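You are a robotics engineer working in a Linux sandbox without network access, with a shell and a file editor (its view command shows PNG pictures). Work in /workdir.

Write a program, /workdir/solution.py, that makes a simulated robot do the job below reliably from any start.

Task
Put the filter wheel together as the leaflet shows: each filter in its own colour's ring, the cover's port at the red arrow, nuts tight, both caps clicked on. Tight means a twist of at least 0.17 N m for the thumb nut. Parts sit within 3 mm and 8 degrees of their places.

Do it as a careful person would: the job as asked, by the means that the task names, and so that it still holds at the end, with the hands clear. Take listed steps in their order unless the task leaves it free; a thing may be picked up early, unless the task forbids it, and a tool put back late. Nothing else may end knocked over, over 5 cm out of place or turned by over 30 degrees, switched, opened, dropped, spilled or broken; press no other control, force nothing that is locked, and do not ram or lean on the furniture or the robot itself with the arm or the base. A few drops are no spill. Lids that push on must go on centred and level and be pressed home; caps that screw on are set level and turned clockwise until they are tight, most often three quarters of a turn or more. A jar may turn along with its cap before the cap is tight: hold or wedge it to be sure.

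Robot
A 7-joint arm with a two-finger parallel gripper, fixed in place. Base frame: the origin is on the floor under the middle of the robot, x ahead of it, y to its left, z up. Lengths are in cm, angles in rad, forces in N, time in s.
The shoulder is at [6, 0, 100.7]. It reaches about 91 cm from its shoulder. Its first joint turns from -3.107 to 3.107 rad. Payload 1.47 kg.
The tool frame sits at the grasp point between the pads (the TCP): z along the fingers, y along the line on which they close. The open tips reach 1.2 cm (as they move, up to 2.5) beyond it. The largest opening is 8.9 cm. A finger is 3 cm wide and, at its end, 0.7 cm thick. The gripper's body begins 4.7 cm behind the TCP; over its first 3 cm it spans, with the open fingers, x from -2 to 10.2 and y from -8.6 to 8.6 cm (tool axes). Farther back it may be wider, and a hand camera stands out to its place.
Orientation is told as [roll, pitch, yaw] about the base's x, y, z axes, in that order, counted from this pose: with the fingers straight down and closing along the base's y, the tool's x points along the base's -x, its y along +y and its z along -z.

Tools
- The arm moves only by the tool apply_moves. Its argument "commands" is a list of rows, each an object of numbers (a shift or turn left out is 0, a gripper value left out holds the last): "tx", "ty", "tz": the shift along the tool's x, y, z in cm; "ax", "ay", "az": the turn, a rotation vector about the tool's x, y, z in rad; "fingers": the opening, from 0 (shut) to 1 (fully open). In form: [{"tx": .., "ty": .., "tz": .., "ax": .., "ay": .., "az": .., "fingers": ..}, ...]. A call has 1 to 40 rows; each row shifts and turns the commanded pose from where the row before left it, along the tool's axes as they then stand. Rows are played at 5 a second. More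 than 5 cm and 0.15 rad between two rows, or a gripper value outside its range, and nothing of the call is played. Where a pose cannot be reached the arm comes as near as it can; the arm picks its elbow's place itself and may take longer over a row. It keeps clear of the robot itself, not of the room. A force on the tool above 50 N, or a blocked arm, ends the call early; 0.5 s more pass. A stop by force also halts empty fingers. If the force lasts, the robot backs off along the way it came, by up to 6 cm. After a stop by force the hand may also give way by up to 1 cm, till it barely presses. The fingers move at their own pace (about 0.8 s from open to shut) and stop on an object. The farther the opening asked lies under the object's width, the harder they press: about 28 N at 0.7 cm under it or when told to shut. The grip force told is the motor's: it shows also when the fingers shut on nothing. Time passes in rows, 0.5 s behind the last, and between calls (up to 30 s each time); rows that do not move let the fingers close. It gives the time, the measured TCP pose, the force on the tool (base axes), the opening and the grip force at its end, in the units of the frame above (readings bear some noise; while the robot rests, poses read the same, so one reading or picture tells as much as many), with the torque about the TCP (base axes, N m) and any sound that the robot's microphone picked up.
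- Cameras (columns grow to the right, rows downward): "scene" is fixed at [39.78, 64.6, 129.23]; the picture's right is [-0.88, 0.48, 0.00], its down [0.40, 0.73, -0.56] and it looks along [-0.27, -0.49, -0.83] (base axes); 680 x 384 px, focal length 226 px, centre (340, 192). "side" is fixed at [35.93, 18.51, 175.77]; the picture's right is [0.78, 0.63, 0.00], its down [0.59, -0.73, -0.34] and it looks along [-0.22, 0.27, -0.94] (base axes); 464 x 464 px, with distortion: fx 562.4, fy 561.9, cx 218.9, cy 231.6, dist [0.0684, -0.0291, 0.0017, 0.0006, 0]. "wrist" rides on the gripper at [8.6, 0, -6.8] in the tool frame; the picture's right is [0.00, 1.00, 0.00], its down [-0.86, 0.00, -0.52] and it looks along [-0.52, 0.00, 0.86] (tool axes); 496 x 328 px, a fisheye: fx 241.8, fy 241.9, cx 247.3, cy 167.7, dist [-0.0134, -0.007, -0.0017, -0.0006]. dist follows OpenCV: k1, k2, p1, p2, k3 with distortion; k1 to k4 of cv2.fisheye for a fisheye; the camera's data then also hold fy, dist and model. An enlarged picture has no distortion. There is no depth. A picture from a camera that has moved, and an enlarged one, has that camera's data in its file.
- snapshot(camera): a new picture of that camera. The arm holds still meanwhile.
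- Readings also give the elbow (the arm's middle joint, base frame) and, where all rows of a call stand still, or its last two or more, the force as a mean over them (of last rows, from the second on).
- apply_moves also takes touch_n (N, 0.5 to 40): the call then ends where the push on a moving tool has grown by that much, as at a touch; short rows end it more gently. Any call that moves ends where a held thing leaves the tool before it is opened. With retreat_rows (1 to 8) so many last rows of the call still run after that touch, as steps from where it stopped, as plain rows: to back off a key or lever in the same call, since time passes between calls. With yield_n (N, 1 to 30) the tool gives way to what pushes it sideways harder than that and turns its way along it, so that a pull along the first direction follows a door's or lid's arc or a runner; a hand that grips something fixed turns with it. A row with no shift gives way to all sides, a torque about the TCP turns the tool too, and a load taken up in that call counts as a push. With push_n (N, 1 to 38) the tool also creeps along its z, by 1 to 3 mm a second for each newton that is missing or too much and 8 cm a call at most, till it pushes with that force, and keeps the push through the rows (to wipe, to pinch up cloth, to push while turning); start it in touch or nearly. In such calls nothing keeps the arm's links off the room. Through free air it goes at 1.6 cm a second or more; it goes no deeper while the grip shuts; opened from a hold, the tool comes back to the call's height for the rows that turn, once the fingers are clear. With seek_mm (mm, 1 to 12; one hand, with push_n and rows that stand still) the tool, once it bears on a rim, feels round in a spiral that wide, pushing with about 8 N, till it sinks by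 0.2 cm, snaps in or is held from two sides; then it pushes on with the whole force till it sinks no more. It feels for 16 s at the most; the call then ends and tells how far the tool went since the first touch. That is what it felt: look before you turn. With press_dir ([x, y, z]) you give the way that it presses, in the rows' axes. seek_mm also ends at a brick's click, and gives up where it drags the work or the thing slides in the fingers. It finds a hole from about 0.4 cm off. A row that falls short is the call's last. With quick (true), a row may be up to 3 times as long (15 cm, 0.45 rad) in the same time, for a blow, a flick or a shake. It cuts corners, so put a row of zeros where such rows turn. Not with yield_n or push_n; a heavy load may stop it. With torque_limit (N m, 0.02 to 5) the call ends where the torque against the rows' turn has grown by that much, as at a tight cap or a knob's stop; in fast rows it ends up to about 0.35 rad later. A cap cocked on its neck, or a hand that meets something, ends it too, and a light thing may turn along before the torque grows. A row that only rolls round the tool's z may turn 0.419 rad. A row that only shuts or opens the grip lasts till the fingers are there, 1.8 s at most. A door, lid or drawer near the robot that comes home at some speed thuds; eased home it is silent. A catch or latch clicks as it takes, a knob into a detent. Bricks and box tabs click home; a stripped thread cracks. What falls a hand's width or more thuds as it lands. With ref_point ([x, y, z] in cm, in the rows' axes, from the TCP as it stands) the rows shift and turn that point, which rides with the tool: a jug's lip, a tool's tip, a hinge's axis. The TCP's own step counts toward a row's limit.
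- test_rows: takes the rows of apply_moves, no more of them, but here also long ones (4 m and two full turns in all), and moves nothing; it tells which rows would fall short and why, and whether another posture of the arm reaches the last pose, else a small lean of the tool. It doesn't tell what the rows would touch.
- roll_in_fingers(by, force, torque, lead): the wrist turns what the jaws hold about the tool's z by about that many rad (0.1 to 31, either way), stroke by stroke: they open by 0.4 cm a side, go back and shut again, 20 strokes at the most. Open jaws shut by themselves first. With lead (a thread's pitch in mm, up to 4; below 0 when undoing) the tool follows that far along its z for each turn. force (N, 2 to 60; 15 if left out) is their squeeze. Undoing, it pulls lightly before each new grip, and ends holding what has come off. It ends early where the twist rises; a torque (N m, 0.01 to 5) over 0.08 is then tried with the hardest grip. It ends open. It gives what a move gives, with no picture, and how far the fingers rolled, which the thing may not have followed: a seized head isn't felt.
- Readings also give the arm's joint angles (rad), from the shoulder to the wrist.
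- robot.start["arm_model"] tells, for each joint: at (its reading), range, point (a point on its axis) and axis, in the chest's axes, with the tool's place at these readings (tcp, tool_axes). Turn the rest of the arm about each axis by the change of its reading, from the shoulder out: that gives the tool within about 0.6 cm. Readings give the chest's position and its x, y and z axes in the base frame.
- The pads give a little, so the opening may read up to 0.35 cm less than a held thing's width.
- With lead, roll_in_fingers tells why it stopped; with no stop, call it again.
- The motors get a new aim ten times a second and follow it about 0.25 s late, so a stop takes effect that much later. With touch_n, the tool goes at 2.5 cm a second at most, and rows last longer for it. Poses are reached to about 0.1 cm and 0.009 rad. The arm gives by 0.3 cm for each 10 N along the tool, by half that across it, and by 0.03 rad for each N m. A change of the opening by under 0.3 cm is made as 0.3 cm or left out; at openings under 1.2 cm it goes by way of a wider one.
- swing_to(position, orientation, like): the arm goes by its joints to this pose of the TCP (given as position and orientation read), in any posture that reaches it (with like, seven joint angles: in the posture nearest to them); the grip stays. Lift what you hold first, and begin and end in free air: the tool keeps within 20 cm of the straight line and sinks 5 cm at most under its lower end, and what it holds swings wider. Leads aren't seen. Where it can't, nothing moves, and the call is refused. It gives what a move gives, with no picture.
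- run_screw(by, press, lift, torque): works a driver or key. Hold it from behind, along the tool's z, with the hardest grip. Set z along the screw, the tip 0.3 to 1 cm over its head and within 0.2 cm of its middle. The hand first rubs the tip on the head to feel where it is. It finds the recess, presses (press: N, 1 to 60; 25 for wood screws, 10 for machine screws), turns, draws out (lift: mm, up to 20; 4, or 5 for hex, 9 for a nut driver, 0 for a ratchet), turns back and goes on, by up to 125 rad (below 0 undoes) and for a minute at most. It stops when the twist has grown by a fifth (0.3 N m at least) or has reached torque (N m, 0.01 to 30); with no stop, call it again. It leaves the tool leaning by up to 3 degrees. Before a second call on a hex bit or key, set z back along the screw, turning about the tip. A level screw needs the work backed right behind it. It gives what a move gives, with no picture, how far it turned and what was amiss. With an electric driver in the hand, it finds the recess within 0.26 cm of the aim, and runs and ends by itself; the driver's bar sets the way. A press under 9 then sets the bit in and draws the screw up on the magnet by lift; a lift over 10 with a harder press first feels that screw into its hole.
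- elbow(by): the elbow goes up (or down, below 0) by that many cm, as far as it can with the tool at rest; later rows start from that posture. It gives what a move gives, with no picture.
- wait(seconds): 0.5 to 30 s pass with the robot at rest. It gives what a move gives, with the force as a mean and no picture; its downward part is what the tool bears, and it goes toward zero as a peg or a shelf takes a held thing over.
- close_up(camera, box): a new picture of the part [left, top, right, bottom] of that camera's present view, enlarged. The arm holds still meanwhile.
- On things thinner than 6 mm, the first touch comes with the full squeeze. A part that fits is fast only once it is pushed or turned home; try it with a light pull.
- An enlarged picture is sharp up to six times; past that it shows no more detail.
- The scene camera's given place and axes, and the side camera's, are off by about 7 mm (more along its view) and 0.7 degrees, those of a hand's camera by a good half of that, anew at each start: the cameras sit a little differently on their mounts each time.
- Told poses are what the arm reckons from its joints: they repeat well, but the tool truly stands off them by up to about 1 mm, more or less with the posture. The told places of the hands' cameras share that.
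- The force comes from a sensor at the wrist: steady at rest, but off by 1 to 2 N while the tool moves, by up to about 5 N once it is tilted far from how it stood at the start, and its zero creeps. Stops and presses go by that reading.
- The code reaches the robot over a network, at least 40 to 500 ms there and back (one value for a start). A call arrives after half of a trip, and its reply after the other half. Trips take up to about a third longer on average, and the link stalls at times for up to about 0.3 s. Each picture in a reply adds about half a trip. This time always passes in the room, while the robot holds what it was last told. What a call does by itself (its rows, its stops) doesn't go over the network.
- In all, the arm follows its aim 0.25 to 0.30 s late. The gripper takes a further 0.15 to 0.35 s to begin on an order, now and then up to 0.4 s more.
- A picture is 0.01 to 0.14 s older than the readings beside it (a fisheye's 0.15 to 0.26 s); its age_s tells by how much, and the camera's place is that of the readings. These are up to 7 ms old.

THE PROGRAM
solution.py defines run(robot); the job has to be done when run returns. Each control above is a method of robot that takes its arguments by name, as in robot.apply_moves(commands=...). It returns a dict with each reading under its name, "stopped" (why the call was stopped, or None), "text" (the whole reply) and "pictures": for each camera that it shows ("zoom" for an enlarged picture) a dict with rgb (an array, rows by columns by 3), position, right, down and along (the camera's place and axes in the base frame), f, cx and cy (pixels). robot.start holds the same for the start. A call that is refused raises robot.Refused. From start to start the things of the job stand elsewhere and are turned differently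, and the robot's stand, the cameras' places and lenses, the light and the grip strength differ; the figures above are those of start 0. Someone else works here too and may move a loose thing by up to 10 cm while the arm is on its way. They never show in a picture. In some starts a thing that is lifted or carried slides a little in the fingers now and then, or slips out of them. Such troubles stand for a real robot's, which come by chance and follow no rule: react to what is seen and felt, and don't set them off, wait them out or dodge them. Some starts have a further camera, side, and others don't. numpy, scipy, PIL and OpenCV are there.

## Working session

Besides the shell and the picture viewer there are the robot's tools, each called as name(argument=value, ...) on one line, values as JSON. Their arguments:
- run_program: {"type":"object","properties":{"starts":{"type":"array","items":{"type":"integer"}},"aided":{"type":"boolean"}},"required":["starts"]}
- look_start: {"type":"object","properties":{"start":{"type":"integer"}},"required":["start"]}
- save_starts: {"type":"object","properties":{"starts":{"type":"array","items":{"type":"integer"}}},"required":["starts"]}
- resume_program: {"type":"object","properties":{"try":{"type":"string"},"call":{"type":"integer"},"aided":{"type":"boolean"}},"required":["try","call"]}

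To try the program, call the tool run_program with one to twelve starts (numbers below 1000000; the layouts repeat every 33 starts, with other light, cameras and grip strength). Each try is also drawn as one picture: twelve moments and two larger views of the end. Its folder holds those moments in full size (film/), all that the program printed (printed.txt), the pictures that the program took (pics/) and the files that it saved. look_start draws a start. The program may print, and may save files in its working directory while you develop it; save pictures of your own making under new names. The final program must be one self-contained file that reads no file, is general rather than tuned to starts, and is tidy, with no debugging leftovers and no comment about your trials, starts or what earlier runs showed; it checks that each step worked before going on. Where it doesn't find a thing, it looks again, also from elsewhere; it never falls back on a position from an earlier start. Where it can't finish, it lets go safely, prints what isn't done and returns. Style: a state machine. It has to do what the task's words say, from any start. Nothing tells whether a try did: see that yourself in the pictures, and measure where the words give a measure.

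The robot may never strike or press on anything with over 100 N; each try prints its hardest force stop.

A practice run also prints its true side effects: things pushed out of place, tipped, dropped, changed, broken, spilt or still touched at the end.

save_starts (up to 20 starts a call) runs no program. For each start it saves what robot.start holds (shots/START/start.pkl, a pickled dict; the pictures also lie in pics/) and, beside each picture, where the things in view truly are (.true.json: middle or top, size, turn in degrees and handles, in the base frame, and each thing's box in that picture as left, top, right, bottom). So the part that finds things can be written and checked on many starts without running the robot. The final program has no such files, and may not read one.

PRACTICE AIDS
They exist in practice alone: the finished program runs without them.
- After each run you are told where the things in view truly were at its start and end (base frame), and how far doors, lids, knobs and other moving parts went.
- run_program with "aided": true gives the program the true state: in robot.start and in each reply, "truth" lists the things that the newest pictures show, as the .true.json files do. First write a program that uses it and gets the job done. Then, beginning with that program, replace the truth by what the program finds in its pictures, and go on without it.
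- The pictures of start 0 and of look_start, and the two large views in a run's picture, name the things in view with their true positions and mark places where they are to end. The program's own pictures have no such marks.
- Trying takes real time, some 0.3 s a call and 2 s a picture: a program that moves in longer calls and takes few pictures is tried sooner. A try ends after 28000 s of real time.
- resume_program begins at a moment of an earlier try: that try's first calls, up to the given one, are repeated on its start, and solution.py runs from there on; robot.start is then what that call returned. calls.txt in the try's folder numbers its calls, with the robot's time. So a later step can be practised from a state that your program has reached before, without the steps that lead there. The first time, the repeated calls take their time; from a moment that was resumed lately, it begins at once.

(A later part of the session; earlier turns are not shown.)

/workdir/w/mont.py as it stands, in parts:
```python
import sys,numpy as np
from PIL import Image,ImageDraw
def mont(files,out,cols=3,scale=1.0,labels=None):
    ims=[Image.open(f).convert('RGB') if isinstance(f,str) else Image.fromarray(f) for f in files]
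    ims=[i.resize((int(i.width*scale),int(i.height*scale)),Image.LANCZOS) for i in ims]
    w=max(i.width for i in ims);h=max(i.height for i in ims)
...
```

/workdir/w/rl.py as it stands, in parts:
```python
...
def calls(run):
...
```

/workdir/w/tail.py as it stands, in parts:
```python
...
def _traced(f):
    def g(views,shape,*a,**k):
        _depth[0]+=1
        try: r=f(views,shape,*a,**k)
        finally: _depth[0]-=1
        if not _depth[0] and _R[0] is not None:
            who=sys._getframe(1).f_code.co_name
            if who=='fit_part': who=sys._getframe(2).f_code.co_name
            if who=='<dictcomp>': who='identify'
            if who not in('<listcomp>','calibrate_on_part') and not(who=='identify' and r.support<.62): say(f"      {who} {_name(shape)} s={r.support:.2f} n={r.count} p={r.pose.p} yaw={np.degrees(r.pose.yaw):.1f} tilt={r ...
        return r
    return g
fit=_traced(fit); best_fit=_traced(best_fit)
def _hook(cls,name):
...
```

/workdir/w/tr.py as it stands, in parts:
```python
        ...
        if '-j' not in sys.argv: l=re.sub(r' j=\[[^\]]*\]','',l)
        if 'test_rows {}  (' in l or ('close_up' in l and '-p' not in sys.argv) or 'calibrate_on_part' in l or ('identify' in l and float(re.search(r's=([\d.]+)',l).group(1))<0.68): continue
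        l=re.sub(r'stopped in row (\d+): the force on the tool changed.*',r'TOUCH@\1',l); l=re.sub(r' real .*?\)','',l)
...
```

View /workdir/runs/020_start2/film.png

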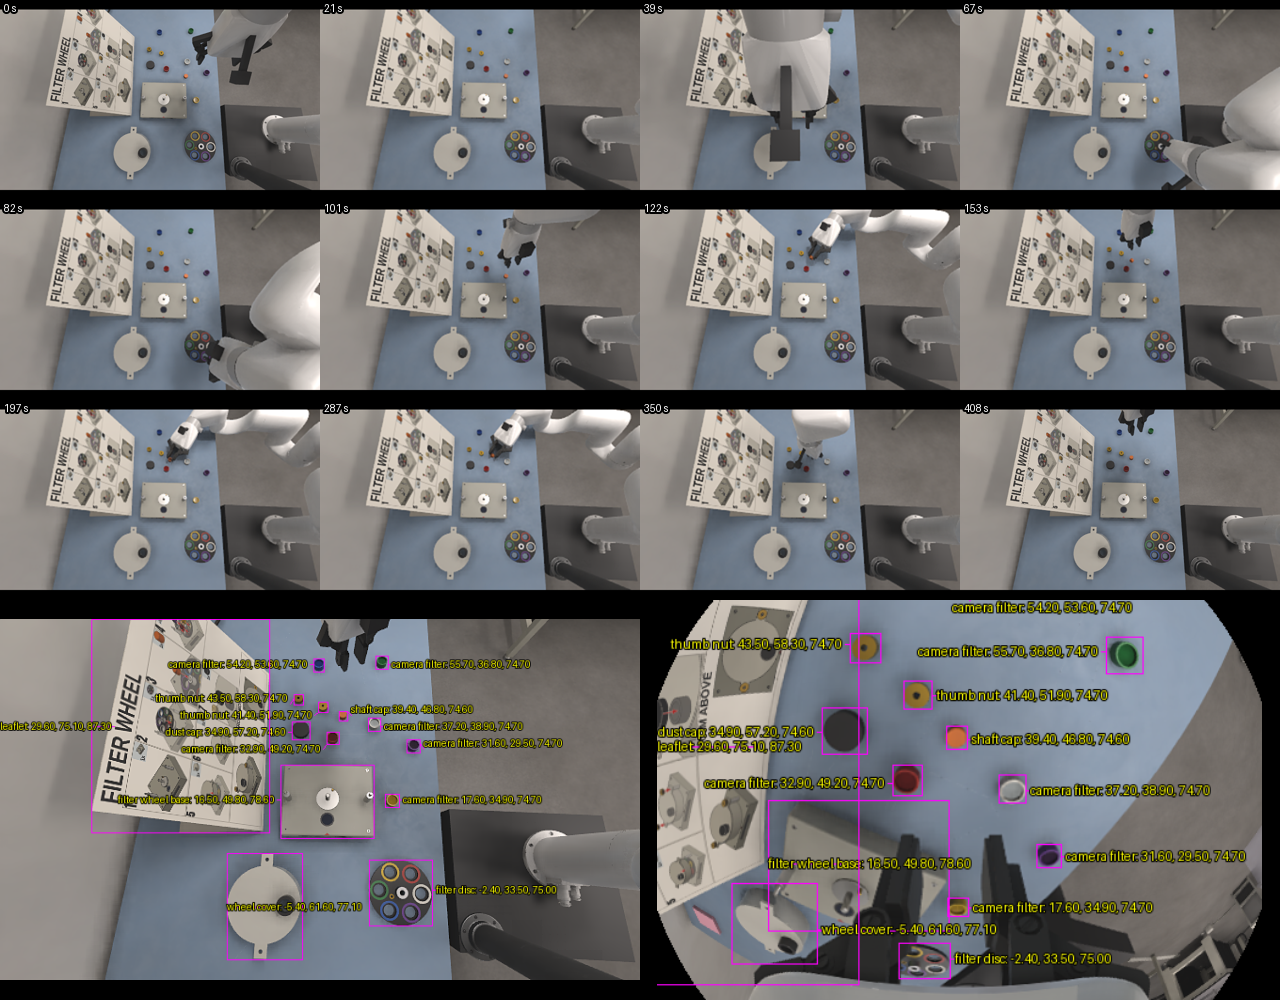

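```bash
cd /workdir; sed -i "s/if who not in('<listcomp>','calibrate_on_part')/if who not in('<listcomp>','<genexpr>','calibrate_on_part')/; s/^fit=_traced(fit); best_fit=_traced(best_fit)/fit=_traced(fit); best_fit=_traced(best_fit)\n_faw=fit_any_way_up\ndef fit_any_way_up(views,kind,middle):\n    r=_faw(views,kind,middle); say(f'      any_way[{len(views)}] {kind.name} from {middle} s={r.support:.2f} n={r.count} mid={r.pose(kind.middle)} tilt={r.pose.tilt:.2f}'); return r/" w/tail.py; sed -i "s/    if 'test_rows {}  (' in l or/    if 'genexpr' in l or 'test_rows {}  (' in l or/" w/tr.py; grep -c genexpr w/tr.py w/tail.py
s=28; n=$(grep -m1 -o "APPROACH @[0-9]*" runs/020_start$s/trace.txt | grep -o "[0-9]*$"); python3 w/tr.py 020_start$s $n 200 | grep -v genexpr | cut -c1-150 | grep -v "mv\[.*t=.*/0\.[0-9] $"
python3 - <<'EOF'
exec(open('/workdir/w/rl.py').read())
for st,nm in ((28,'dust'),(21,'filter'),(2,'shaft')):
    L=calls(f'020_start{st}'); o=[]
    for n,(name,kw,r) in L.items():
        if name=='close_up' and n>50:
            t=[x for x in r.get('truth') or [] if nm in x['name']] if r.get('truth') and 'name' in r['truth'][0] else r.get('truth')
            o.append((n,[(x.get('tilt_deg',x.get('tilt'))) for x in t]))
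    print(st,o)
print(L[75][2]['truth'][:1])
EOF
```

```text
w/tr.py:1
w/tail.py:1
== APPROACH @49 [dust cap]
   confirm DUST_CAP s=0.96 n=82 p=[24.78 61.28 74.11] yaw=-0.0 tilt=0.000
== GRASP @51 [dust cap]
   confirm DUST_CAP s=0.96 n=83 p=[24.8 61.27 74.13] yaw=-0.0 tilt=0.000
 #55 mv[2] t=125.7 p=[24.58,61.22,76.96] o=[0.0,-0.298,-2.787] F=[-0.5,-0.04,0.36] w=4.2/23.6 
 #56 mv[4] {touch_n: 7.0} t=127.4 p=[24.61,61.23,77.98] o=[0.0,-0.298,-2.787] F=[-0.6,0.2,0.0] w=4.2/23.7 
== TURN_OVER @56 [dust cap] hold=[ 1.05 -0.  2.64] [-0.41 0.07 -2.76]
  tip 2 lean of grip -0.2979999599041435
 #58 mv[29] t=137.4 p=[34.4,41.46,78.97] o=[0.007,1.262,-0.541] F=[0.0,2.1,1.2] w=4.23/24.1 
 #59 mv[15] {touch_n: 4.0} t=140.5 p=[34.36,41.5,76.72] o=[0.005,1.257,-0.546] F=[-0.2,1.8,2.5] w=4.23/23.5 [TOUCH@11
== RECOVER @61 [dust cap]
== APPROACH @62 [dust cap]
== SEARCH @62 [dust cap]
 #65 snapshot {} 
   fit_any_way_up DUST_CAP s=0.53 n=81 p=[35.31 41.26 74.46] yaw=0.0 tilt=0.000
   fit_any_way_up DUST_CAP s=0.59 n=81 p=[35.53 41.26 74.46] yaw=0.6 tilt=0.000
   fit_any_way_up DUST_CAP s=0.44 n=81 p=[35.36 41.72 74.46] yaw=-0.4 tilt=0.000
   fit_any_way_up DUST_CAP s=0.56 n=81 p=[35.02 41.27 74.46] yaw=-4.0 tilt=0.000
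   fit_any_way_up DUST_CAP s=0.31 n=81 p=[35.31 41.02 74.46] yaw=-2.8 tilt=0.000
   fit_any_way_up DUST_CAP s=0.42 n=135 p=[35.27 41.22 75.56] yaw=-1.9 tilt=3.142
   fit_any_way_up DUST_CAP s=0.42 n=136 p=[35.5 41.25 75.56] yaw=-0.4 tilt=3.142
   fit_any_way_up DUST_CAP s=0.33 n=135 p=[35.3 41.63 75.56] yaw=-1.4 tilt=3.142
   fit_any_way_up DUST_CAP s=0.38 n=136 p=[35.01 41.3 75.56] yaw=6.7 tilt=3.142
   fit_any_way_up DUST_CAP s=0.26 n=136 p=[35.32 40.99 75.56] yaw=-6.8 tilt=3.142
   fit_any_way_up DUST_CAP s=0.27 n=137 p=[35.33 41.89 75.01] yaw=-0.8 tilt=1.571
   fit_any_way_up DUST_CAP s=0.35 n=138 p=[35.56 41.94 75.01] yaw=-2.5 tilt=1.571
   fit_any_way_up DUST_CAP s=0.31 n=137 p=[35.32 42.26 75.01] yaw=-0.1 tilt=1.571
   fit_any_way_up DUST_CAP s=0.30 n=137 p=[35.05 41.92 75.01] yaw=1.8 tilt=1.571
   fit_any_way_up DUST_CAP s=0.31 n=137 p=[35.25 41.5 75.01] yaw=-0.8 tilt=1.571
   fit_any_way_up DUST_CAP s=0.23 n=137 p=[34.82 41.51 75.01] yaw=58.6 tilt=1.571
   fit_any_way_up DUST_CAP s=0.22 n=137 p=[35.21 41.45 75.01] yaw=59.8 tilt=1.571
   fit_any_way_up DUST_CAP s=0.21 n=137 p=[34.82 41.94 75.01] yaw=60.6 tilt=1.571
   fit_any_way_up DUST_CAP s=0.25 n=138 p=[34.45 41.6 75.01] yaw=59.1 tilt=1.571
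   fit_any_way_up DUST_CAP s=0.27 n=138 p=[34.88 41.24 75.01] yaw=59.7 tilt=1.571
   fit_any_way_up DUST_CAP s=0.27 n=86 p=[34.81 41.12 75.01] yaw=-60.7 tilt=1.571
   fit_any_way_up DUST_CAP s=0.27 n=86 p=[35.22 41.14 75.01] yaw=-60.5 tilt=1.571
   fit_any_way_up DUST_CAP s=0.27 n=86 p=[34.99 41.2 75.01] yaw=-57.4 tilt=1.571
   fit_any_way_up DUST_CAP s=0.24 n=86 p=[34.46 41.02 75.01] yaw=-60.2 tilt=1.571
   fit_any_way_up DUST_CAP s=0.23 n=86 p=[34.74 40.81 75.01] yaw=-60.1 tilt=1.571
   fit_any_way_up DUST_CAP s=0.34 n=86 p=[35.27 40.71 75.01] yaw=0.3 tilt=1.571
   fit_any_way_up DUST_CAP s=0.28 n=86 p=[35.56 40.74 75.01] yaw=0.0 tilt=1.571
   fit_any_way_up DUST_CAP s=0.46 n=85 p=[35.27 41.14 75.01] yaw=-3.2 tilt=1.571
   fit_any_way_up DUST_CAP s=0.33 n=86 p=[35.06 40.75 75.01] yaw=1.6 tilt=1.571
   fit_any_way_up DUST_CAP s=0.45 n=86 p=[35.23 40.37 75.01] yaw=-0.8 tilt=1.571
   fit_any_way_up DUST_CAP s=0.36 n=86 p=[35.79 40.98 75.01] yaw=60.6 tilt=1.571
   fit_any_way_up DUST_CAP s=0.33 n=86 p=[36.15 40.85 75.01] yaw=59.5 tilt=1.571
   fit_any_way_up DUST_CAP s=0.24 n=86 p=[35.81 41.38 75.01] yaw=58.6 tilt=1.571
   fit_any_way_up DUST_CAP s=0.28 n=86 p=[35.46 41.03 75.01] yaw=60.9 tilt=1.571
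   fit_any_way_up DUST_CAP s=0.27 n=86 p=[35.85 40.68 75.01] yaw=59.1 tilt=1.571
   fit_any_way_up DUST_CAP s=0.20 n=137 p=[35.82 41.7 75.01] yaw=-59.2 tilt=1.571
   fit_any_way_up DUST_CAP s=0.29 n=137 p=[36.29 41.72 75.01] yaw=-59.9 tilt=1.571
   fit_any_way_up DUST_CAP s=0.22 n=137 p=[35.96 41.88 75.01] yaw=-59.3 tilt=1.571
   fit_any_way_up DUST_CAP s=0.22 n=137 p=[35.46 41.58 75.01] yaw=-59.8 tilt=1.571
   fit_any_way_up DUST_CAP s=0.19 n=137 p=[35.81 41.25 75.01] yaw=-59.5 tilt=1.571
   fit_any_way_up DUST_CAP s=0.23 n=137 p=[34.92 41.72 75.01] yaw=28.5 tilt=1.571
   fit_any_way_up DUST_CAP s=0.25 n=137 p=[35.3 41.76 75.01] yaw=28.1 tilt=1.571
   fit_any_way_up DUST_CAP s=0.32 n=137 p=[34.94 42.19 75.01] yaw=26.5 tilt=1.571
   fit_any_way_up DUST_CAP s=0.32 n=138 p=[34.75 41.85 75.01] yaw=30.0 tilt=1.571
   fit_any_way_up DUST_CAP s=0.33 n=137 p=[35.01 41.43 75.01] yaw=28.7 tilt=1.571
   fit_any_way_up DUST_CAP s=0.17 n=138 p=[34.75 41.34 75.01] yaw=-0.1 tilt=1.571
   fit_any_way_up DUST_CAP s=0.25 n=138 p=[35.17 41.26 75.01] yaw=-178.8 tilt=1.571
   fit_any_way_up DUST_CAP s=0.23 n=138 p=[34.76 41.86 75.01] yaw=3.5 tilt=1.571
   fit_any_way_up DUST_CAP s=0.24 n=138 p=[34.28 41.38 75.01] yaw=-5.6 tilt=1.571
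   fit_any_way_up DUST_CAP s=0.21 n=138 p=[34.7 41.09 75.01] yaw=178.6 tilt=1.571
   fit_any_way_up DUST_CAP s=0.29 n=85 p=[35.09 40.82 75.01] yaw=-30.8 tilt=1.571
   fit_any_way_up DUST_CAP s=0.25 n=85 p=[35.48 40.87 75.01] yaw=-29.3 tilt=1.571
   fit_any_way_up DUST_CAP s=0.30 n=86 p=[35.07 41.22 75.01] yaw=-29.7 tilt=1.571
   fit_any_way_up DUST_CAP s=0.31 n=86 p=[34.79 40.74 75.01] yaw=-28.5 tilt=1.571
   fit_any_way_up DUST_CAP s=0.27 n=85 p=[34.95 40.44 75.01] yaw=-28.9 tilt=1.571
   fit_any_way_up DUST_CAP s=0.43 n=86 p=[35.44 40.66 75.01] yaw=27.7 tilt=1.571
   fit_any_way_up DUST_CAP s=0.34 n=86 p=[35.81 40.78 75.01] yaw=26.0 tilt=1.571
   fit_any_way_up DUST_CAP s=0.34 n=86 p=[35.61 41.23 75.01] yaw=29.4 tilt=1.571
   fit_any_way_up DUST_CAP s=0.36 n=86 p=[35.33 40.85 75.01] yaw=30.3 tilt=1.571
   fit_any_way_up DUST_CAP s=0.38 n=86 p=[35.58 40.42 75.01] yaw=29.5 tilt=1.571
   fit_any_way_up DUST_CAP s=0.16 n=99 p=[35.97 41.3 75.01] yaw=178.3 tilt=1.571
   fit_any_way_up DUST_CAP s=0.27 n=96 p=[36.39 41.26 75.01] yaw=-0.3 tilt=1.571
   fit_any_way_up DUST_CAP s=0.16 n=100 p=[35.97 41.9 75.01] yaw=-178.6 tilt=1.571
   fit_any_way_up DUST_CAP s=0.31 n=103 p=[35.49 41.38 75.01] yaw=0.6 tilt=1.571
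   fit_any_way_up DUST_CAP s=0.22 n=96 p=[35.9 40.84 75.01] yaw=-3.8 tilt=1.571
   fit_any_way_up DUST_CAP s=0.28 n=138 p=[35.64 41.8 75.01] yaw=-28.8 tilt=1.571
   fit_any_way_up DUST_CAP s=0.26 n=138 p=[35.93 41.93 75.01] yaw=-29.3 tilt=1.571
   fit_any_way_up DUST_CAP s=0.29 n=138 p=[35.66 42.31 75.01] yaw=-29.3 tilt=1.571
   fit_any_way_up DUST_CAP s=0.34 n=137 p=[35.34 41.74 75.01] yaw=-28.3 tilt=1.571
   fit_any_way_up DUST_CAP s=0.27 n=138 p=[35.53 41.48 75.01] yaw=-29.0 tilt=1.571
   fit_any_way_up DUST_CAP s=0.43 n=84 p=[35.31 41.52 74.5 ] yaw=-1.7 tilt=0.400
   fit_any_way_up DUST_CAP s=0.46 n=85 p=[35.6 41.6 74.5] yaw=-13.3 tilt=0.400
   fit_any_way_up DUST_CAP s=0.46 n=84 p=[35.31 41.86 74.5 ] yaw=-0.8 tilt=0.400
   fit_any_way_up DUST_CAP s=0.47 n=85 p=[34.99 41.64 74.5 ] yaw=2.4 tilt=0.400
   fit_any_way_up DUST_CAP s=0.59 n=85 p=[35.21 41.19 74.5 ] yaw=7.0 tilt=0.400
   fit_any_way_up DUST_CAP s=0.48 n=84 p=[35.  41.22 74.5 ] yaw=24.4 tilt=0.400
   fit_any_way_up DUST_CAP s=0.32 n=84 p=[35.35 41.29 74.5 ] yaw=17.6 tilt=0.400
   fit_any_way_up DUST_CAP s=0.53 n=85 p=[35.13 41.9 74.5 ] yaw=-6.6 tilt=0.400
   fit_any_way_up DUST_CAP s=0.49 n=85 p=[34.81 41.43 74.5 ] yaw=8.2 tilt=0.400
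   fit_any_way_up DUST_CAP s=0.45 n=84 p=[35.1 41.1 74.5] yaw=0.5 tilt=0.400
   fit_any_way_up DUST_CAP s=0.52 n=81 p=[35.11 41.1 74.5 ] yaw=6.4 tilt=0.400
   fit_any_way_up DUST_CAP s=0.43 n=82 p=[35.38 41.14 74.5 ] yaw=-0.7 tilt=0.400
   fit_any_way_up DUST_CAP s=0.39 n=79 p=[35.24 41.48 74.5 ] yaw=25.8 tilt=0.400
   fit_any_way_up DUST_CAP s=0.57 n=82 p=[34.88 41.22 74.5 ] yaw=2.0 tilt=0.400
   fit_any_way_up DUST_CAP s=0.56 n=61 p=[35.19 40.76 74.5 ] yaw=31.6 tilt=0.400
   fit_any_way_up DUST_CAP s=0.67 n=58 p=[35.16 40.97 74.5 ] yaw=-18.6 tilt=0.400
   fit_any_way_up DUST_CAP s=0.40 n=48 p=[35.69 41.07 74.5 ] yaw=8.1 tilt=0.400
   fit_any_way_up DUST_CAP s=0.54 n=48 p=[35.39 41.42 74.5 ] yaw=8.4 tilt=0.400
   fit_any_way_up DUST_CAP s=0.44 n=57 p=[34.9 41.09 74.5 ] yaw=-17.0 tilt=0.400
   fit_any_way_up DUST_CAP s=0.67 n=48 p=[35.38 40.75 74.5 ] yaw=14.4 tilt=0.400
   fit_any_way_up DUST_CAP s=0.62 n=61 p=[35.43 41.15 74.5 ] yaw=-14.9 tilt=0.400
   fit_any_way_up DUST_CAP s=0.48 n=61 p=[35.74 41.14 74.5 ] yaw=-14.4 tilt=0.400
   fit_any_way_up DUST_CAP s=0.38 n=80 p=[35.59 41.45 74.5 ] yaw=5.7 tilt=0.400
   fit_any_way_up DUST_CAP s=0.37 n=79 p=[35.2 41.16 74.5 ] yaw=-5.6 tilt=0.400
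   fit_any_way_up DUST_CAP s=0.81 n=48 p=[35.34 40.75 74.5 ] yaw=-34.3 tilt=0.400
   fit_any_way_up DUST_CAP s=0.53 n=83 p=[35.56 41.27 74.5 ] yaw=-18.5 tilt=0.400
   fit_any_way_up DUST_CAP s=0.54 n=84 p=[35.83 41.34 74.5 ] yaw=-11.3 tilt=0.400
   fit_any_way_up DUST_CAP s=0.49 n=84 p=[35.55 41.77 74.5 ] yaw=-15.1 tilt=0.400
   fit_any_way_up DUST_CAP s=0.54 n=84 p=[35.26 41.38 74.5 ] yaw=-4.6 tilt=0.400
   fit_any_way_up DUST_CAP s=0.34 n=83 p=[35.54 41.03 74.5 ] yaw=-23.4 tilt=0.400
   fit_any_way_up DUST_CAP s=0.35 n=86 p=[34.98 41.59 74.63] yaw=10.1 tilt=0.800
   fit_any_way_up DUST_CAP s=0.38 n=85 p=[35.35 41.7 74.63] yaw=6.1 tilt=0.800
   fit_any_way_up DUST_CAP s=0.42 n=86 p=[35.11 41.99 74.63] yaw=11.9 tilt=0.800
   fit_any_way_up DUST_CAP s=0.44 n=86 p=[34.88 41.67 74.63] yaw=8.2 tilt=0.800
   fit_any_way_up DUST_CAP s=0.40 n=86 p=[35.04 41.33 74.63] yaw=9.9 tilt=0.800
   fit_any_way_up DUST_CAP s=0.44 n=86 p=[34.88 41.24 74.63] yaw=2.2 tilt=0.800
   fit_any_way_up DUST_CAP s=0.41 n=85 p=[35.22 41.14 74.63] yaw=7.5 tilt=0.800
   fit_any_way_up DUST_CAP s=0.40 n=85 p=[34.9 41.76 74.63] yaw=-0.9 tilt=0.800
   fit_any_way_up DUST_CAP s=0.57 n=86 p=[34.58 41.33 74.63] yaw=2.5 tilt=0.800
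   fit_any_way_up DUST_CAP s=0.38 n=86 p=[34.94 41.01 74.63] yaw=3.1 tilt=0.800
   fit_any_way_up DUST_CAP s=0.45 n=84 p=[35.07 40.88 74.63] yaw=-11.4 tilt=0.800
   fit_any_way_up DUST_CAP s=0.40 n=84 p=[35.32 40.93 74.63] yaw=-10.9 tilt=0.800
   fit_any_way_up DUST_CAP s=0.35 n=84 p=[35.12 41.21 74.63] yaw=-9.1 tilt=0.800
   fit_any_way_up DUST_CAP s=0.40 n=84 p=[34.8 40.99 74.63] yaw=-12.0 tilt=0.800
   fit_any_way_up DUST_CAP s=0.57 n=84 p=[35.12 40.59 74.63] yaw=0.7 tilt=0.800
   fit_any_way_up DUST_CAP s=0.53 n=83 p=[35.33 40.76 74.63] yaw=-6.2 tilt=0.800
   fit_any_way_up DUST_CAP s=0.39 n=83 p=[35.78 40.92 74.63] yaw=1.2 tilt=0.800
   fit_any_way_up DUST_CAP s=0.46 n=84 p=[35.59 41.26 74.63] yaw=11.8 tilt=0.800
   fit_any_way_up DUST_CAP s=0.36 n=84 p=[35.2 40.97 74.63] yaw=6.3 tilt=0.800
   fit_any_way_up DUST_CAP s=0.55 n=84 p=[35.56 40.51 74.63] yaw=6.2 tilt=0.800
   fit_any_way_up DUST_CAP s=0.47 n=85 p=[35.72 41.3 74.63] yaw=-1.2 tilt=0.800
   fit_any_way_up DUST_CAP s=0.32 n=85 p=[36.14 41.35 74.63] yaw=1.6 tilt=0.800
   fit_any_way_up DUST_CAP s=0.46 n=85 p=[35.66 41.34 74.63] yaw=-14.0 tilt=0.800
   fit_any_way_up DUST_CAP s=0.34 n=85 p=[35.44 41.3 74.63] yaw=1.8 tilt=0.800
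   fit_any_way_up DUST_CAP s=0.38 n=85 p=[35.68 40.86 74.63] yaw=-6.9 tilt=0.800
   fit_any_way_up DUST_CAP s=0.36 n=86 p=[35.53 41.58 74.63] yaw=-10.4 tilt=0.800
   fit_any_way_up DUST_CAP s=0.27 n=86 p=[35.82 41.66 74.63] yaw=-4.6 tilt=0.800
   fit_any_way_up DUST_CAP s=0.38 n=86 p=[35.52 42.05 74.63] yaw=-9.3 tilt=0.800
   fit_any_way_up DUST_CAP s=0.40 n=86 p=[35.26 41.61 74.63] yaw=-8.6 tilt=0.800
   fit_any_way_up DUST_CAP s=0.33 n=86 p=[35.47 41.37 74.63] yaw=-8.1 tilt=0.800
   fit_any_way_up DUST_CAP s=0.49 n=162 p=[35.13 41.25 74.54] yaw=2.1 tilt=0.000
   fit_any_way_up DUST_CAP s=0.51 n=163 p=[35.35 41.25 74.69] yaw=-3.4 tilt=0.000
   fit_any_way_up DUST_CAP s=0.33 n=162 p=[35.09 41.76 74.77] yaw=4.2 tilt=0.000
   fit_any_way_up DUST_CAP s=0.48 n=162 p=[34.8 41.36 74.59] yaw=4.5 tilt=0.000
   fit_any_way_up DUST_CAP s=0.96 n=162 p=[35.19 41.05 74.29] yaw=-2.0 tilt=0.000
   fit_any_way_up DUST_CAP s=0.41 n=270 p=[35.12 41.28 75.67] yaw=0.7 tilt=3.142
   fit_any_way_up DUST_CAP s=0.53 n=270 p=[35.34 41.2 75.68] yaw=0.3 tilt=3.142
   fit_any_way_up DUST_CAP s=0.34 n=270 p=[35.11 41.72 75.82] yaw=0.7 tilt=3.142
   fit_any_way_up DUST_CAP s=0.36 n=270 p=[34.85 41.36 75.79] yaw=6.4 tilt=3.142
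   fit_any_way_up DUST_CAP s=0.77 n=270 p=[35.19 41.05 75.35] yaw=-4.8 tilt=3.142
   fit_any_way_up DUST_CAP s=0.20 n=274 p=[35.2 41.95 74.94] yaw=1.9 tilt=1.571
   fit_any_way_up DUST_CAP s=0.27 n=274 p=[35.44 42.06 75.41] yaw=-0.2 tilt=1.571
   fit_any_way_up DUST_CAP s=0.28 n=274 p=[35.16 42.32 74.8 ] yaw=1.2 tilt=1.571
   fit_any_way_up DUST_CAP s=0.19 n=274 p=[34.81 42.03 75.26] yaw=1.6 tilt=1.571
   fit_any_way_up DUST_CAP s=0.30 n=274 p=[35.06 41.59 75.19] yaw=0.2 tilt=1.571
   fit_any_way_up DUST_CAP s=0.27 n=222 p=[34.55 41.66 75.23] yaw=58.8 tilt=1.571
   fit_any_way_up DUST_CAP s=0.27 n=222 p=[34.87 41.56 75.5 ] yaw=61.6 tilt=1.571
   fit_any_way_up DUST_CAP s=0.27 n=222 p=[34.48 42.11 75.37] yaw=56.1 tilt=1.571
   fit_any_way_up DUST_CAP s=0.30 n=222 p=[34.24 41.72 75.28] yaw=59.9 tilt=1.571
   fit_any_way_up DUST_CAP s=0.28 n=223 p=[34.62 41.4 75.5 ] yaw=57.9 tilt=1.571
   fit_any_way_up DUST_CAP s=0.24 n=223 p=[34.67 41.07 75.35] yaw=-59.3 tilt=1.571
   fit_any_way_up DUST_CAP s=0.34 n=223 p=[34.97 41.19 75.33] yaw=-60.6 tilt=1.571
   fit_any_way_up DUST_CAP s=0.26 n=222 p=[34.69 41.52 75.47] yaw=-58.0 tilt=1.571
   fit_any_way_up DUST_CAP s=0.25 n=222 p=[34.14 41.16 75.47] yaw=-62.1 tilt=1.571
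   fit_any_way_up DUST_CAP s=0.23 n=223 p=[34.58 40.72 75.26] yaw=-60.8 tilt=1.571
   fit_any_way_up DUST_CAP s=0.31 n=170 p=[35.19 40.75 74.8 ] yaw=-0.0 tilt=1.571
   fit_any_way_up DUST_CAP s=0.31 n=170 p=[35.43 40.87 75.43] yaw=-1.0 tilt=1.571
   fit_any_way_up DUST_CAP s=0.34 n=170 p=[35.16 41.15 74.8 ] yaw=-0.3 tilt=1.571
   fit_any_way_up DUST_CAP s=0.27 n=171 p=[34.7 40.89 75.41] yaw=-0.7 tilt=1.571
   fit_any_way_up DUST_CAP s=0.30 n=170 p=[35.21 40.31 74.78] yaw=0.7 tilt=1.571
   fit_any_way_up DUST_CAP s=0.27 n=222 p=[35.56 41.14 75.4 ] yaw=59.8 tilt=1.571
   fit_any_way_up DUST_CAP s=0.23 n=222 p=[35.93 41.02 75.47] yaw=58.8 tilt=1.571
   fit_any_way_up DUST_CAP s=0.26 n=222 p=[35.5 41.49 75.28] yaw=57.8 tilt=1.571
   fit_any_way_up DUST_CAP s=0.26 n=222 p=[35.2 41.13 75.3 ] yaw=60.2 tilt=1.571
   fit_any_way_up DUST_CAP s=0.24 n=221 p=[35.64 40.79 75.54] yaw=59.2 tilt=1.571
   fit_any_way_up DUST_CAP s=0.25 n=222 p=[35.67 41.66 75.35] yaw=-60.8 tilt=1.571
   fit_any_way_up DUST_CAP s=0.33 n=222 p=[35.99 41.75 75.26] yaw=-60.2 tilt=1.571
   fit_any_way_up DUST_CAP s=0.24 n=222 p=[35.72 42.11 75.42] yaw=-57.7 tilt=1.571
   fit_any_way_up DUST_CAP s=0.26 n=222 p=[35.19 41.76 75.49] yaw=-59.5 tilt=1.571
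   fit_any_way_up DUST_CAP s=0.26 n=222 p=[35.57 41.28 75.11] yaw=-59.4 tilt=1.571
   fit_any_way_up DUST_CAP s=0.27 n=275 p=[34.82 41.9 74.96] yaw=30.2 tilt=1.571
   fit_any_way_up DUST_CAP s=0.28 n=274 p=[35.02 41.89 75.19] yaw=26.1 tilt=1.571
   fit_any_way_up DUST_CAP s=0.21 n=249 p=[34.73 42.29 75.4 ] yaw=30.2 tilt=1.571
   fit_any_way_up DUST_CAP s=0.26 n=248 p=[34.37 42.  75.54] yaw=30.8 tilt=1.571
   fit_any_way_up DUST_CAP s=0.25 n=274 p=[34.8 41.62 75.61] yaw=30.3 tilt=1.571
< truncated lines 192-929 >
...UST_CAP s=0.75 n=80 p=[37.16 43.85 74.5 ] yaw=-32.6 tilt=0.400
   fit_any_way_up DUST_CAP s=0.43 n=84 p=[37.27 44.33 74.5 ] yaw=-5.7 tilt=0.400
   fit_any_way_up DUST_CAP s=0.43 n=84 p=[37.58 44.4 74.5 ] yaw=-12.3 tilt=0.400
   fit_any_way_up DUST_CAP s=0.25 n=84 p=[37.26 44.62 74.5 ] yaw=-28.9 tilt=0.400
   fit_any_way_up DUST_CAP s=0.26 n=85 p=[36.98 44.46 74.5 ] yaw=-4.7 tilt=0.400
   fit_any_way_up DUST_CAP s=0.54 n=85 p=[37.15 44.19 74.5 ] yaw=15.5 tilt=0.400
   fit_any_way_up DUST_CAP s=0.38 n=85 p=[36.84 44.62 74.63] yaw=10.6 tilt=0.800
   fit_any_way_up DUST_CAP s=0.33 n=85 p=[36.88 44.55 74.63] yaw=12.5 tilt=0.800
   fit_any_way_up DUST_CAP s=0.34 n=85 p=[36.69 44.65 74.63] yaw=27.1 tilt=0.800
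   fit_any_way_up DUST_CAP s=0.27 n=85 p=[36.7 44.71 74.63] yaw=5.3 tilt=0.800
   fit_any_way_up DUST_CAP s=0.31 n=85 p=[36.94 44.44 74.63] yaw=4.0 tilt=0.800
   fit_any_way_up DUST_CAP s=0.40 n=85 p=[36.7 44.22 74.63] yaw=2.3 tilt=0.800
   fit_any_way_up DUST_CAP s=0.47 n=85 p=[36.81 44.19 74.63] yaw=2.5 tilt=0.800
   fit_any_way_up DUST_CAP s=0.29 n=85 p=[36.61 44.4 74.63] yaw=8.6 tilt=0.800
   fit_any_way_up DUST_CAP s=0.24 n=85 p=[36.41 44.38 74.63] yaw=2.5 tilt=0.800
   fit_any_way_up DUST_CAP s=0.40 n=85 p=[36.68 43.86 74.63] yaw=12.8 tilt=0.800
   fit_any_way_up DUST_CAP s=0.54 n=83 p=[36.91 43.91 74.63] yaw=-8.4 tilt=0.800
   fit_any_way_up DUST_CAP s=0.56 n=84 p=[36.92 43.97 74.63] yaw=-18.8 tilt=0.800
   fit_any_way_up DUST_CAP s=0.25 n=84 p=[36.79 44.1 74.63] yaw=-13.1 tilt=0.800
   fit_any_way_up DUST_CAP s=0.28 n=83 p=[36.6 44.05 74.63] yaw=-8.1 tilt=0.800
   fit_any_way_up DUST_CAP s=0.39 n=84 p=[36.84 43.7 74.63] yaw=-12.1 tilt=0.800
   fit_any_way_up DUST_CAP s=0.55 n=85 p=[37.27 43.85 74.63] yaw=3.5 tilt=0.800
   fit_any_way_up DUST_CAP s=0.44 n=84 p=[37.25 43.83 74.63] yaw=-5.1 tilt=0.800
   fit_any_way_up DUST_CAP s=0.43 n=84 p=[37.21 44.02 74.63] yaw=7.1 tilt=0.800
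   fit_any_way_up DUST_CAP s=0.43 n=84 p=[37.06 44.07 74.63] yaw=8.4 tilt=0.800
   fit_any_way_up DUST_CAP s=0.52 n=84 p=[37.14 43.71 74.63] yaw=-2.2 tilt=0.800
   fit_any_way_up DUST_CAP s=0.35 n=85 p=[37.51 44.24 74.63] yaw=-1.5 tilt=0.800
   fit_any_way_up DUST_CAP s=0.33 n=85 p=[37.65 44.21 74.63] yaw=-6.5 tilt=0.800
   fit_any_way_up DUST_CAP s=0.20 n=85 p=[37.42 44.35 74.63] yaw=-13.4 tilt=0.800
   fit_any_way_up DUST_CAP s=0.18 n=85 p=[37.12 44.33 74.63] yaw=-3.7 tilt=0.800
   fit_any_way_up DUST_CAP s=0.21 n=85 p=[37.52 44.  74.63] yaw=-4.1 tilt=0.800
   fit_any_way_up DUST_CAP s=0.34 n=85 p=[37.33 44.63 74.63] yaw=-10.0 tilt=0.800
   fit_any_way_up DUST_CAP s=0.35 n=85 p=[37.42 44.74 74.63] yaw=-2.0 tilt=0.800
   fit_any_way_up DUST_CAP s=0.27 n=85 p=[37.37 45.13 74.63] yaw=-7.6 tilt=0.800
   fit_any_way_up DUST_CAP s=0.29 n=85 p=[37.06 44.8 74.63] yaw=-6.0 tilt=0.800
   fit_any_way_up DUST_CAP s=0.39 n=85 p=[37.19 44.41 74.63] yaw=-5.5 tilt=0.800
   fit_any_way_up DUST_CAP s=0.96 n=162 p=[37.05 44.17 74.16] yaw=-1.1 tilt=0.000
   fit_any_way_up DUST_CAP s=0.90 n=162 p=[37.07 44.17 74.22] yaw=0.4 tilt=0.000
   fit_any_way_up DUST_CAP s=0.88 n=162 p=[37.06 44.2 74.21] yaw=11.8 tilt=0.000
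   fit_any_way_up DUST_CAP s=0.47 n=162 p=[36.9 44.09 73.95] yaw=-5.3 tilt=0.000
   fit_any_way_up DUST_CAP s=0.88 n=162 p=[37.06 44.15 74.2 ] yaw=3.0 tilt=0.000
   fit_any_way_up DUST_CAP s=0.56 n=270 p=[37.06 44.17 75.26] yaw=0.0 tilt=3.142
   fit_any_way_up DUST_CAP s=0.34 n=270 p=[37.2 44.19 75.54] yaw=7.3 tilt=3.142
   fit_any_way_up DUST_CAP s=0.27 n=270 p=[37.09 44.31 75.35] yaw=11.3 tilt=3.142
   fit_any_way_up DUST_CAP s=0.29 n=270 p=[36.9 44.09 75.24] yaw=2.0 tilt=3.142
   fit_any_way_up DUST_CAP s=0.33 n=270 p=[37.09 44.06 75.57] yaw=6.0 tilt=3.142
   fit_any_way_up DUST_CAP s=0.19 n=274 p=[37.06 44.7 74.68] yaw=-0.3 tilt=1.571
   fit_any_way_up DUST_CAP s=0.18 n=274 p=[37.27 44.84 75.18] yaw=-2.4 tilt=1.571
   fit_any_way_up DUST_CAP s=0.15 n=274 p=[37.08 45.13 74.74] yaw=-0.7 tilt=1.571
   fit_any_way_up DUST_CAP s=0.13 n=274 p=[36.73 44.74 74.86] yaw=-0.7 tilt=1.571
   fit_any_way_up DUST_CAP s=0.14 n=274 p=[37.05 44.33 74.68] yaw=0.2 tilt=1.571
   fit_any_way_up DUST_CAP s=0.23 n=222 p=[36.6 44.44 74.7 ] yaw=58.9 tilt=1.571
   fit_any_way_up DUST_CAP s=0.21 n=222 p=[36.84 44.27 74.74] yaw=60.7 tilt=1.571
   fit_any_way_up DUST_CAP s=0.16 n=222 p=[36.44 44.61 74.84] yaw=58.7 tilt=1.571
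   fit_any_way_up DUST_CAP s=0.20 n=222 p=[36.26 44.54 74.52] yaw=59.1 tilt=1.571
   fit_any_way_up DUST_CAP s=0.21 n=222 p=[36.75 44.32 74.68] yaw=59.1 tilt=1.571
   fit_any_way_up DUST_CAP s=0.18 n=222 p=[36.51 43.83 74.62] yaw=-59.1 tilt=1.571
   fit_any_way_up DUST_CAP s=0.20 n=222 p=[36.9 44.05 74.67] yaw=-62.1 tilt=1.571
   fit_any_way_up DUST_CAP s=0.13 n=222 p=[36.66 44.15 74.95] yaw=-59.7 tilt=1.571
   fit_any_way_up DUST_CAP s=0.15 n=222 p=[36.21 43.64 74.52] yaw=-60.0 tilt=1.571
   fit_any_way_up DUST_CAP s=0.15 n=222 p=[36.35 43.72 74.78] yaw=-61.7 tilt=1.571
   fit_any_way_up DUST_CAP s=0.22 n=172 p=[37.06 43.6 74.69] yaw=0.6 tilt=1.571
   fit_any_way_up DUST_CAP s=0.23 n=171 p=[37.25 43.65 75.24] yaw=-1.1 tilt=1.571
   fit_any_way_up DUST_CAP s=0.19 n=171 p=[37.06 43.88 74.7 ] yaw=-0.6 tilt=1.571
   fit_any_way_up DUST_CAP s=0.18 n=171 p=[36.8 43.67 75.22] yaw=-0.5 tilt=1.571
   fit_any_way_up DUST_CAP s=0.10 n=172 p=[37.07 43.26 74.67] yaw=0.4 tilt=1.571
   fit_any_way_up DUST_CAP s=0.23 n=223 p=[37.55 43.86 74.68] yaw=58.9 tilt=1.571
   fit_any_way_up DUST_CAP s=0.18 n=223 p=[37.85 43.69 74.72] yaw=59.4 tilt=1.571
   fit_any_way_up DUST_CAP s=0.18 n=223 p=[37.41 44.02 74.86] yaw=58.8 tilt=1.571
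   fit_any_way_up DUST_CAP s=0.19 n=223 p=[37.31 44.04 74.72] yaw=60.4 tilt=1.571
   fit_any_way_up DUST_CAP s=0.18 n=222 p=[37.77 43.72 74.76] yaw=60.2 tilt=1.571
   fit_any_way_up DUST_CAP s=0.23 n=222 p=[37.57 44.42 74.54] yaw=-59.6 tilt=1.571
   fit_any_way_up DUST_CAP s=0.24 n=222 p=[37.96 44.57 74.61] yaw=-62.5 tilt=1.571
   fit_any_way_up DUST_CAP s=0.20 n=222 p=[37.74 44.73 74.86] yaw=-58.2 tilt=1.571
   fit_any_way_up DUST_CAP s=0.17 n=222 p=[37.24 44.27 74.6 ] yaw=-60.0 tilt=1.571
   fit_any_way_up DUST_CAP s=0.16 n=222 p=[37.39 44.3 74.93] yaw=-60.1 tilt=1.571
   fit_any_way_up DUST_CAP s=0.25 n=227 p=[36.78 44.67 74.71] yaw=31.5 tilt=1.571
   fit_any_way_up DUST_CAP s=0.15 n=249 p=[36.93 44.53 74.84] yaw=30.8 tilt=1.571
   fit_any_way_up DUST_CAP s=0.22 n=227 p=[36.66 45.09 74.89] yaw=29.1 tilt=1.571
   fit_any_way_up DUST_CAP s=0.12 n=229 p=[36.5 44.84 74.96] yaw=32.1 tilt=1.571
   fit_any_way_up DUST_CAP s=0.17 n=275 p=[36.98 44.37 74.74] yaw=29.4 tilt=1.571
   fit_any_way_up DUST_CAP s=0.20 n=222 p=[36.54 44.18 74.78] yaw=0.5 tilt=1.571
   fit_any_way_up DUST_CAP s=0.21 n=222 p=[36.88 44.18 74.86] yaw=-179.7 tilt=1.571
   fit_any_way_up DUST_CAP s=0.14 n=222 p=[36.41 44.38 75.09] yaw=178.4 tilt=1.571
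   fit_any_way_up DUST_CAP s=0.22 n=222 p=[36.06 44.26 75.01] yaw=178.1 tilt=1.571
   fit_any_way_up DUST_CAP s=0.18 n=222 p=[36.48 43.91 74.83] yaw=-179.8 tilt=1.571
   fit_any_way_up DUST_CAP s=0.25 n=170 p=[36.74 43.66 74.67] yaw=-30.1 tilt=1.571
   fit_any_way_up DUST_CAP s=0.19 n=171 p=[37.05 43.86 75.47] yaw=-31.4 tilt=1.571
   fit_any_way_up DUST_CAP s=0.22 n=170 p=[36.9 43.97 74.7 ] yaw=-29.4 tilt=1.571
   fit_any_way_up DUST_CAP s=0.29 n=170 p=[36.6 43.52 74.75] yaw=-30.4 tilt=1.571
   fit_any_way_up DUST_CAP s=0.13 n=171 p=[36.56 43.39 74.7 ] yaw=-31.3 tilt=1.571
   fit_any_way_up DUST_CAP s=0.35 n=173 p=[37.39 43.68 74.72] yaw=31.2 tilt=1.571
   fit_any_way_up DUST_CAP s=0.23 n=177 p=[37.53 43.51 74.78] yaw=31.7 tilt=1.571
   fit_any_way_up DUST_CAP s=0.26 n=174 p=[37.22 43.96 74.75] yaw=29.7 tilt=1.571
   fit_any_way_up DUST_CAP s=0.22 n=179 p=[37.25 43.82 74.67] yaw=32.8 tilt=1.571
   fit_any_way_up DUST_CAP s=0.21 n=185 p=[37.55 43.38 74.75] yaw=29.3 tilt=1.571
   fit_any_way_up DUST_CAP s=0.22 n=222 p=[37.65 44.13 74.72] yaw=178.4 tilt=1.571
   fit_any_way_up DUST_CAP s=0.19 n=222 p=[38.1 44.18 74.74] yaw=5.5 tilt=1.571
   fit_any_way_up DUST_CAP s=0.15 n=222 p=[37.59 44.35 75.15] yaw=-4.6 tilt=1.571
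   fit_any_way_up DUST_CAP s=0.19 n=222 p=[37.27 44.29 75.08] yaw=-1.8 tilt=1.571
   fit_any_way_up DUST_CAP s=0.18 n=222 p=[37.72 43.87 74.69] yaw=178.6 tilt=1.571
   fit_any_way_up DUST_CAP s=0.20 n=274 p=[37.31 44.64 74.69] yaw=-31.3 tilt=1.571
   fit_any_way_up DUST_CAP s=0.17 n=274 p=[37.66 44.86 75.4 ] yaw=-29.5 tilt=1.571
   fit_any_way_up DUST_CAP s=0.18 n=274 p=[37.48 45.04 74.76] yaw=-29.3 tilt=1.571
   fit_any_way_up DUST_CAP s=0.16 n=274 p=[37.16 44.47 74.72] yaw=-30.8 tilt=1.571
   fit_any_way_up DUST_CAP s=0.15 n=274 p=[37.18 44.35 74.65] yaw=-30.5 tilt=1.571
   fit_any_way_up DUST_CAP s=0.34 n=168 p=[37.06 44.32 74.36] yaw=3.2 tilt=0.400
   fit_any_way_up DUST_CAP s=0.37 n=167 p=[37.11 44.3 74.61] yaw=18.2 tilt=0.400
   fit_any_way_up DUST_CAP s=0.32 n=168 p=[37.11 44.56 74.13] yaw=-1.7 tilt=0.400
   fit_any_way_up DUST_CAP s=0.46 n=168 p=[37.  44.25 74.51] yaw=-20.5 tilt=0.400
   fit_any_way_up DUST_CAP s=0.36 n=168 p=[37.1 44.25 74.56] yaw=1.1 tilt=0.400
   fit_any_way_up DUST_CAP s=0.46 n=165 p=[36.9 44.26 74.33] yaw=7.3 tilt=0.400
   fit_any_way_up DUST_CAP s=0.46 n=164 p=[36.99 44.26 74.56] yaw=14.3 tilt=0.400
   fit_any_way_up DUST_CAP s=0.36 n=163 p=[36.8 44.28 74.06] yaw=19.3 tilt=0.400
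   fit_any_way_up DUST_CAP s=0.45 n=164 p=[36.57 44.29 74.25] yaw=6.9 tilt=0.400
   fit_any_way_up DUST_CAP s=0.37 n=166 p=[37.03 44.25 74.48] yaw=-13.9 tilt=0.400
   fit_any_way_up DUST_CAP s=0.55 n=131 p=[36.91 44.05 74.21] yaw=4.0 tilt=0.400
   fit_any_way_up DUST_CAP s=0.46 n=132 p=[37.01 44.09 74.37] yaw=-5.0 tilt=0.400
   fit_any_way_up DUST_CAP s=0.45 n=131 p=[36.94 44.1 74.22] yaw=8.5 tilt=0.400
   fit_any_way_up DUST_CAP s=0.41 n=131 p=[36.61 44.  73.97] yaw=1.0 tilt=0.400
   fit_any_way_up DUST_CAP s=0.47 n=131 p=[37.04 43.9 74.39] yaw=19.4 tilt=0.400
   fit_any_way_up DUST_CAP s=0.49 n=158 p=[37.04 43.97 74.2 ] yaw=-1.1 tilt=0.400
   fit_any_way_up DUST_CAP s=0.56 n=140 p=[37.1 43.94 74.29] yaw=-24.1 tilt=0.400
   fit_any_way_up DUST_CAP s=0.58 n=142 p=[37.05 44.  74.19] yaw=2.4 tilt=0.400
   fit_any_way_up DUST_CAP s=0.44 n=133 p=[37.04 43.99 74.23] yaw=18.0 tilt=0.400
   fit_any_way_up DUST_CAP s=0.45 n=159 p=[37.11 43.72 74.39] yaw=-2.1 tilt=0.400
   fit_any_way_up DUST_CAP s=0.50 n=131 p=[37.21 44.06 74.23] yaw=-5.7 tilt=0.400
   fit_any_way_up DUST_CAP s=0.39 n=132 p=[37.35 44.04 74.48] yaw=-14.9 tilt=0.400
   fit_any_way_up DUST_CAP s=0.40 n=131 p=[37.15 44.14 74.34] yaw=-11.3 tilt=0.400
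   fit_any_way_up DUST_CAP s=0.44 n=132 p=[37.11 44.17 74.43] yaw=11.2 tilt=0.400
   fit_any_way_up DUST_CAP s=0.43 n=132 p=[37.29 43.8 74.26] yaw=-14.8 tilt=0.400
   fit_any_way_up DUST_CAP s=0.38 n=167 p=[37.24 44.26 74.19] yaw=-2.3 tilt=0.400
   fit_any_way_up DUST_CAP s=0.33 n=165 p=[37.54 44.28 74.41] yaw=-13.9 tilt=0.400
   fit_any_way_up DUST_CAP s=0.27 n=165 p=[37.3 44.35 74.1 ] yaw=-14.0 tilt=0.400
   fit_any_way_up DUST_CAP s=0.37 n=166 p=[37.08 44.27 74.53] yaw=-7.1 tilt=0.400
   fit_any_way_up DUST_CAP s=0.36 n=167 p=[37.1 44.25 74.48] yaw=15.6 tilt=0.400
   fit_any_way_up DUST_CAP s=0.35 n=169 p=[36.86 44.52 74.35] yaw=10.3 tilt=0.800
   fit_any_way_up DUST_CAP s=0.37 n=169 p=[36.9 44.41 74.43] yaw=15.5 tilt=0.800
   fit_any_way_up DUST_CAP s=0.31 n=169 p=[36.75 44.63 74.19] yaw=15.1 tilt=0.800
   fit_any_way_up DUST_CAP s=0.21 n=169 p=[36.64 44.62 74.55] yaw=4.7 tilt=0.800
   fit_any_way_up DUST_CAP s=0.27 n=169 p=[36.97 44.38 74.53] yaw=7.5 tilt=0.800
   fit_any_way_up DUST_CAP s=0.36 n=167 p=[36.66 44.13 74.26] yaw=0.5 tilt=0.800
   fit_any_way_up DUST_CAP s=0.45 n=168 p=[36.85 44.24 74.67] yaw=-0.6 tilt=0.800
   fit_any_way_up DUST_CAP s=0.26 n=167 p=[36.57 44.24 74.42] yaw=4.1 tilt=0.800
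   fit_any_way_up DUST_CAP s=0.32 n=167 p=[36.41 44.21 74.51] yaw=4.7 tilt=0.800
   fit_any_way_up DUST_CAP s=0.38 n=168 p=[36.7 44.08 74.23] yaw=-5.6 tilt=0.800
   fit_any_way_up DUST_CAP s=0.43 n=166 p=[36.86 43.82 74.28] yaw=-5.2 tilt=0.800
   fit_any_way_up DUST_CAP s=0.34 n=166 p=[37.08 44.02 74.97] yaw=-13.5 tilt=0.800
   fit_any_way_up DUST_CAP s=0.46 n=166 p=[36.92 43.91 74.38] yaw=-4.1 tilt=0.800
   fit_any_way_up DUST_CAP s=0.46 n=166 p=[36.94 43.8 74.3 ] yaw=8.5 tilt=0.800
   fit_any_way_up DUST_CAP s=0.33 n=165 p=[36.72 43.56 74.32] yaw=-16.0 tilt=0.800
   fit_any_way_up DUST_CAP s=0.41 n=166 p=[37.22 43.82 74.31] yaw=3.0 tilt=0.800
   fit_any_way_up DUST_CAP s=0.38 n=165 p=[37.39 43.74 74.47] yaw=1.3 tilt=0.800
   fit_any_way_up DUST_CAP s=0.40 n=166 p=[37.15 43.95 74.46] yaw=0.8 tilt=0.800
   fit_any_way_up DUST_CAP s=0.43 n=166 p=[37.22 43.96 74.43] yaw=17.1 tilt=0.800
   fit_any_way_up DUST_CAP s=0.44 n=165 p=[37.44 43.58 74.31] yaw=14.1 tilt=0.800
   fit_any_way_up DUST_CAP s=0.29 n=169 p=[37.51 44.08 74.03] yaw=0.9 tilt=0.800
   fit_any_way_up DUST_CAP s=0.34 n=167 p=[37.76 44.12 74.55] yaw=-9.9 tilt=0.800
   fit_any_way_up DUST_CAP s=0.36 n=167 p=[37.32 44.27 74.61] yaw=-8.6 tilt=0.800
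   fit_any_way_up DUST_CAP s=0.32 n=169 p=[37.25 44.3 74.73] yaw=-0.8 tilt=0.800
   fit_any_way_up DUST_CAP s=0.29 n=168 p=[37.58 43.89 74.52] yaw=-7.0 tilt=0.800
   fit_any_way_up DUST_CAP s=0.25 n=169 p=[37.24 44.53 74.33] yaw=-6.6 tilt=0.800
   fit_any_way_up DUST_CAP s=0.28 n=169 p=[37.47 44.72 74.87] yaw=-2.5 tilt=0.800
   fit_any_way_up DUST_CAP s=0.29 n=170 p=[37.37 44.62 74.17] yaw=-15.5 tilt=0.800
   fit_any_way_up DUST_CAP s=0.26 n=169 p=[37.19 44.41 74.43] yaw=-13.8 tilt=0.800
   fit_any_way_up DUST_CAP s=0.24 n=170 p=[37.14 44.39 74.55] yaw=-5.0 tilt=0.800
== APPROACH @133 [dust cap]
UPRIGHT AGAIN dust cap
== RETIRE @133 []
END real 648s calls 135
28 [(51, [0]), (53, [0]), (61, [180]), (66, [180]), (69, [180]), (72, [180]), (74, [180]), (79, [180]), (82, [180]), (85, [180]), (87, [180]), (89, [180]), (97, [90]), (102, [90]), (105, [90]), (109, [90]), (112, [90]), (114, [90]), (122, [0]), (127, [0]), (130, [0]), (133, [0])]
21 [(51, [0, 0, 0, 0, 0, 0, 0, 0]), (52, [0, 0, 0, 0, 0, 0, 0, 0]), (56, [0, 0, 0, 0, 0, 0, 0, 0]), (57, [0, 0, 0, 0, 0, 0, 0, 0]), (58, [0, 0, 0, 0, 0, 0, 0, 0]), (60, [0, 0, 0, 0, 0, 0, 0, 0]), (62, [0, 0, 0, 0, 0, 0, 0, 0]), (70, [0, 0, 0, 0, 90, 0, 0, 0]), (75, [0, 0, 0, 0, 90, 0, 0, 0]), (78, [0, 0, 0, 0, 90, 0, 0, 0]), (81, [0, 0, 0, 0, 90, 0, 0, 0]), (83, [0, 0, 0, 0, 90, 0, 0, 0]), (85, [0, 0, 0, 0, 90, 0, 0, 0]), (93, [0, 0, 0, 0, 0, 0, 0, 0]), (98, [0, 0, 0, 0, 0, 0, 0, 0]), (101, [0, 0, 0, 0, 0, 0, 0, 0]), (104, [0, 0, 0, 0, 0, 0, 0, 0])]
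2 [(51, [0]), (52, [0]), (53, [0]), (55, [0]), (57, [0]), (65, [90]), (70, [90]), (73, [90]), (76, [90]), (78, [90]), (80, [90]), (88, [180]), (93, [180]), (96, [180]), (99, [180]), (102, [180]), (104, [180]), (112, [89]), (117, [89]), (120, [89]), (123, [89]), (126, [89]), (128, [89]), (136, [0]), (141, [0]), (144, [0]), (147, [0])]
[{'name': 'filter wheel base', 'centre': [16.5, 49.8, 78.6], 'size': [20.0, 16.0, 9.3], 'yaw': -89.0, 'tilt': 0, 'foot_top_z': [74.0, 83.3]}]
```

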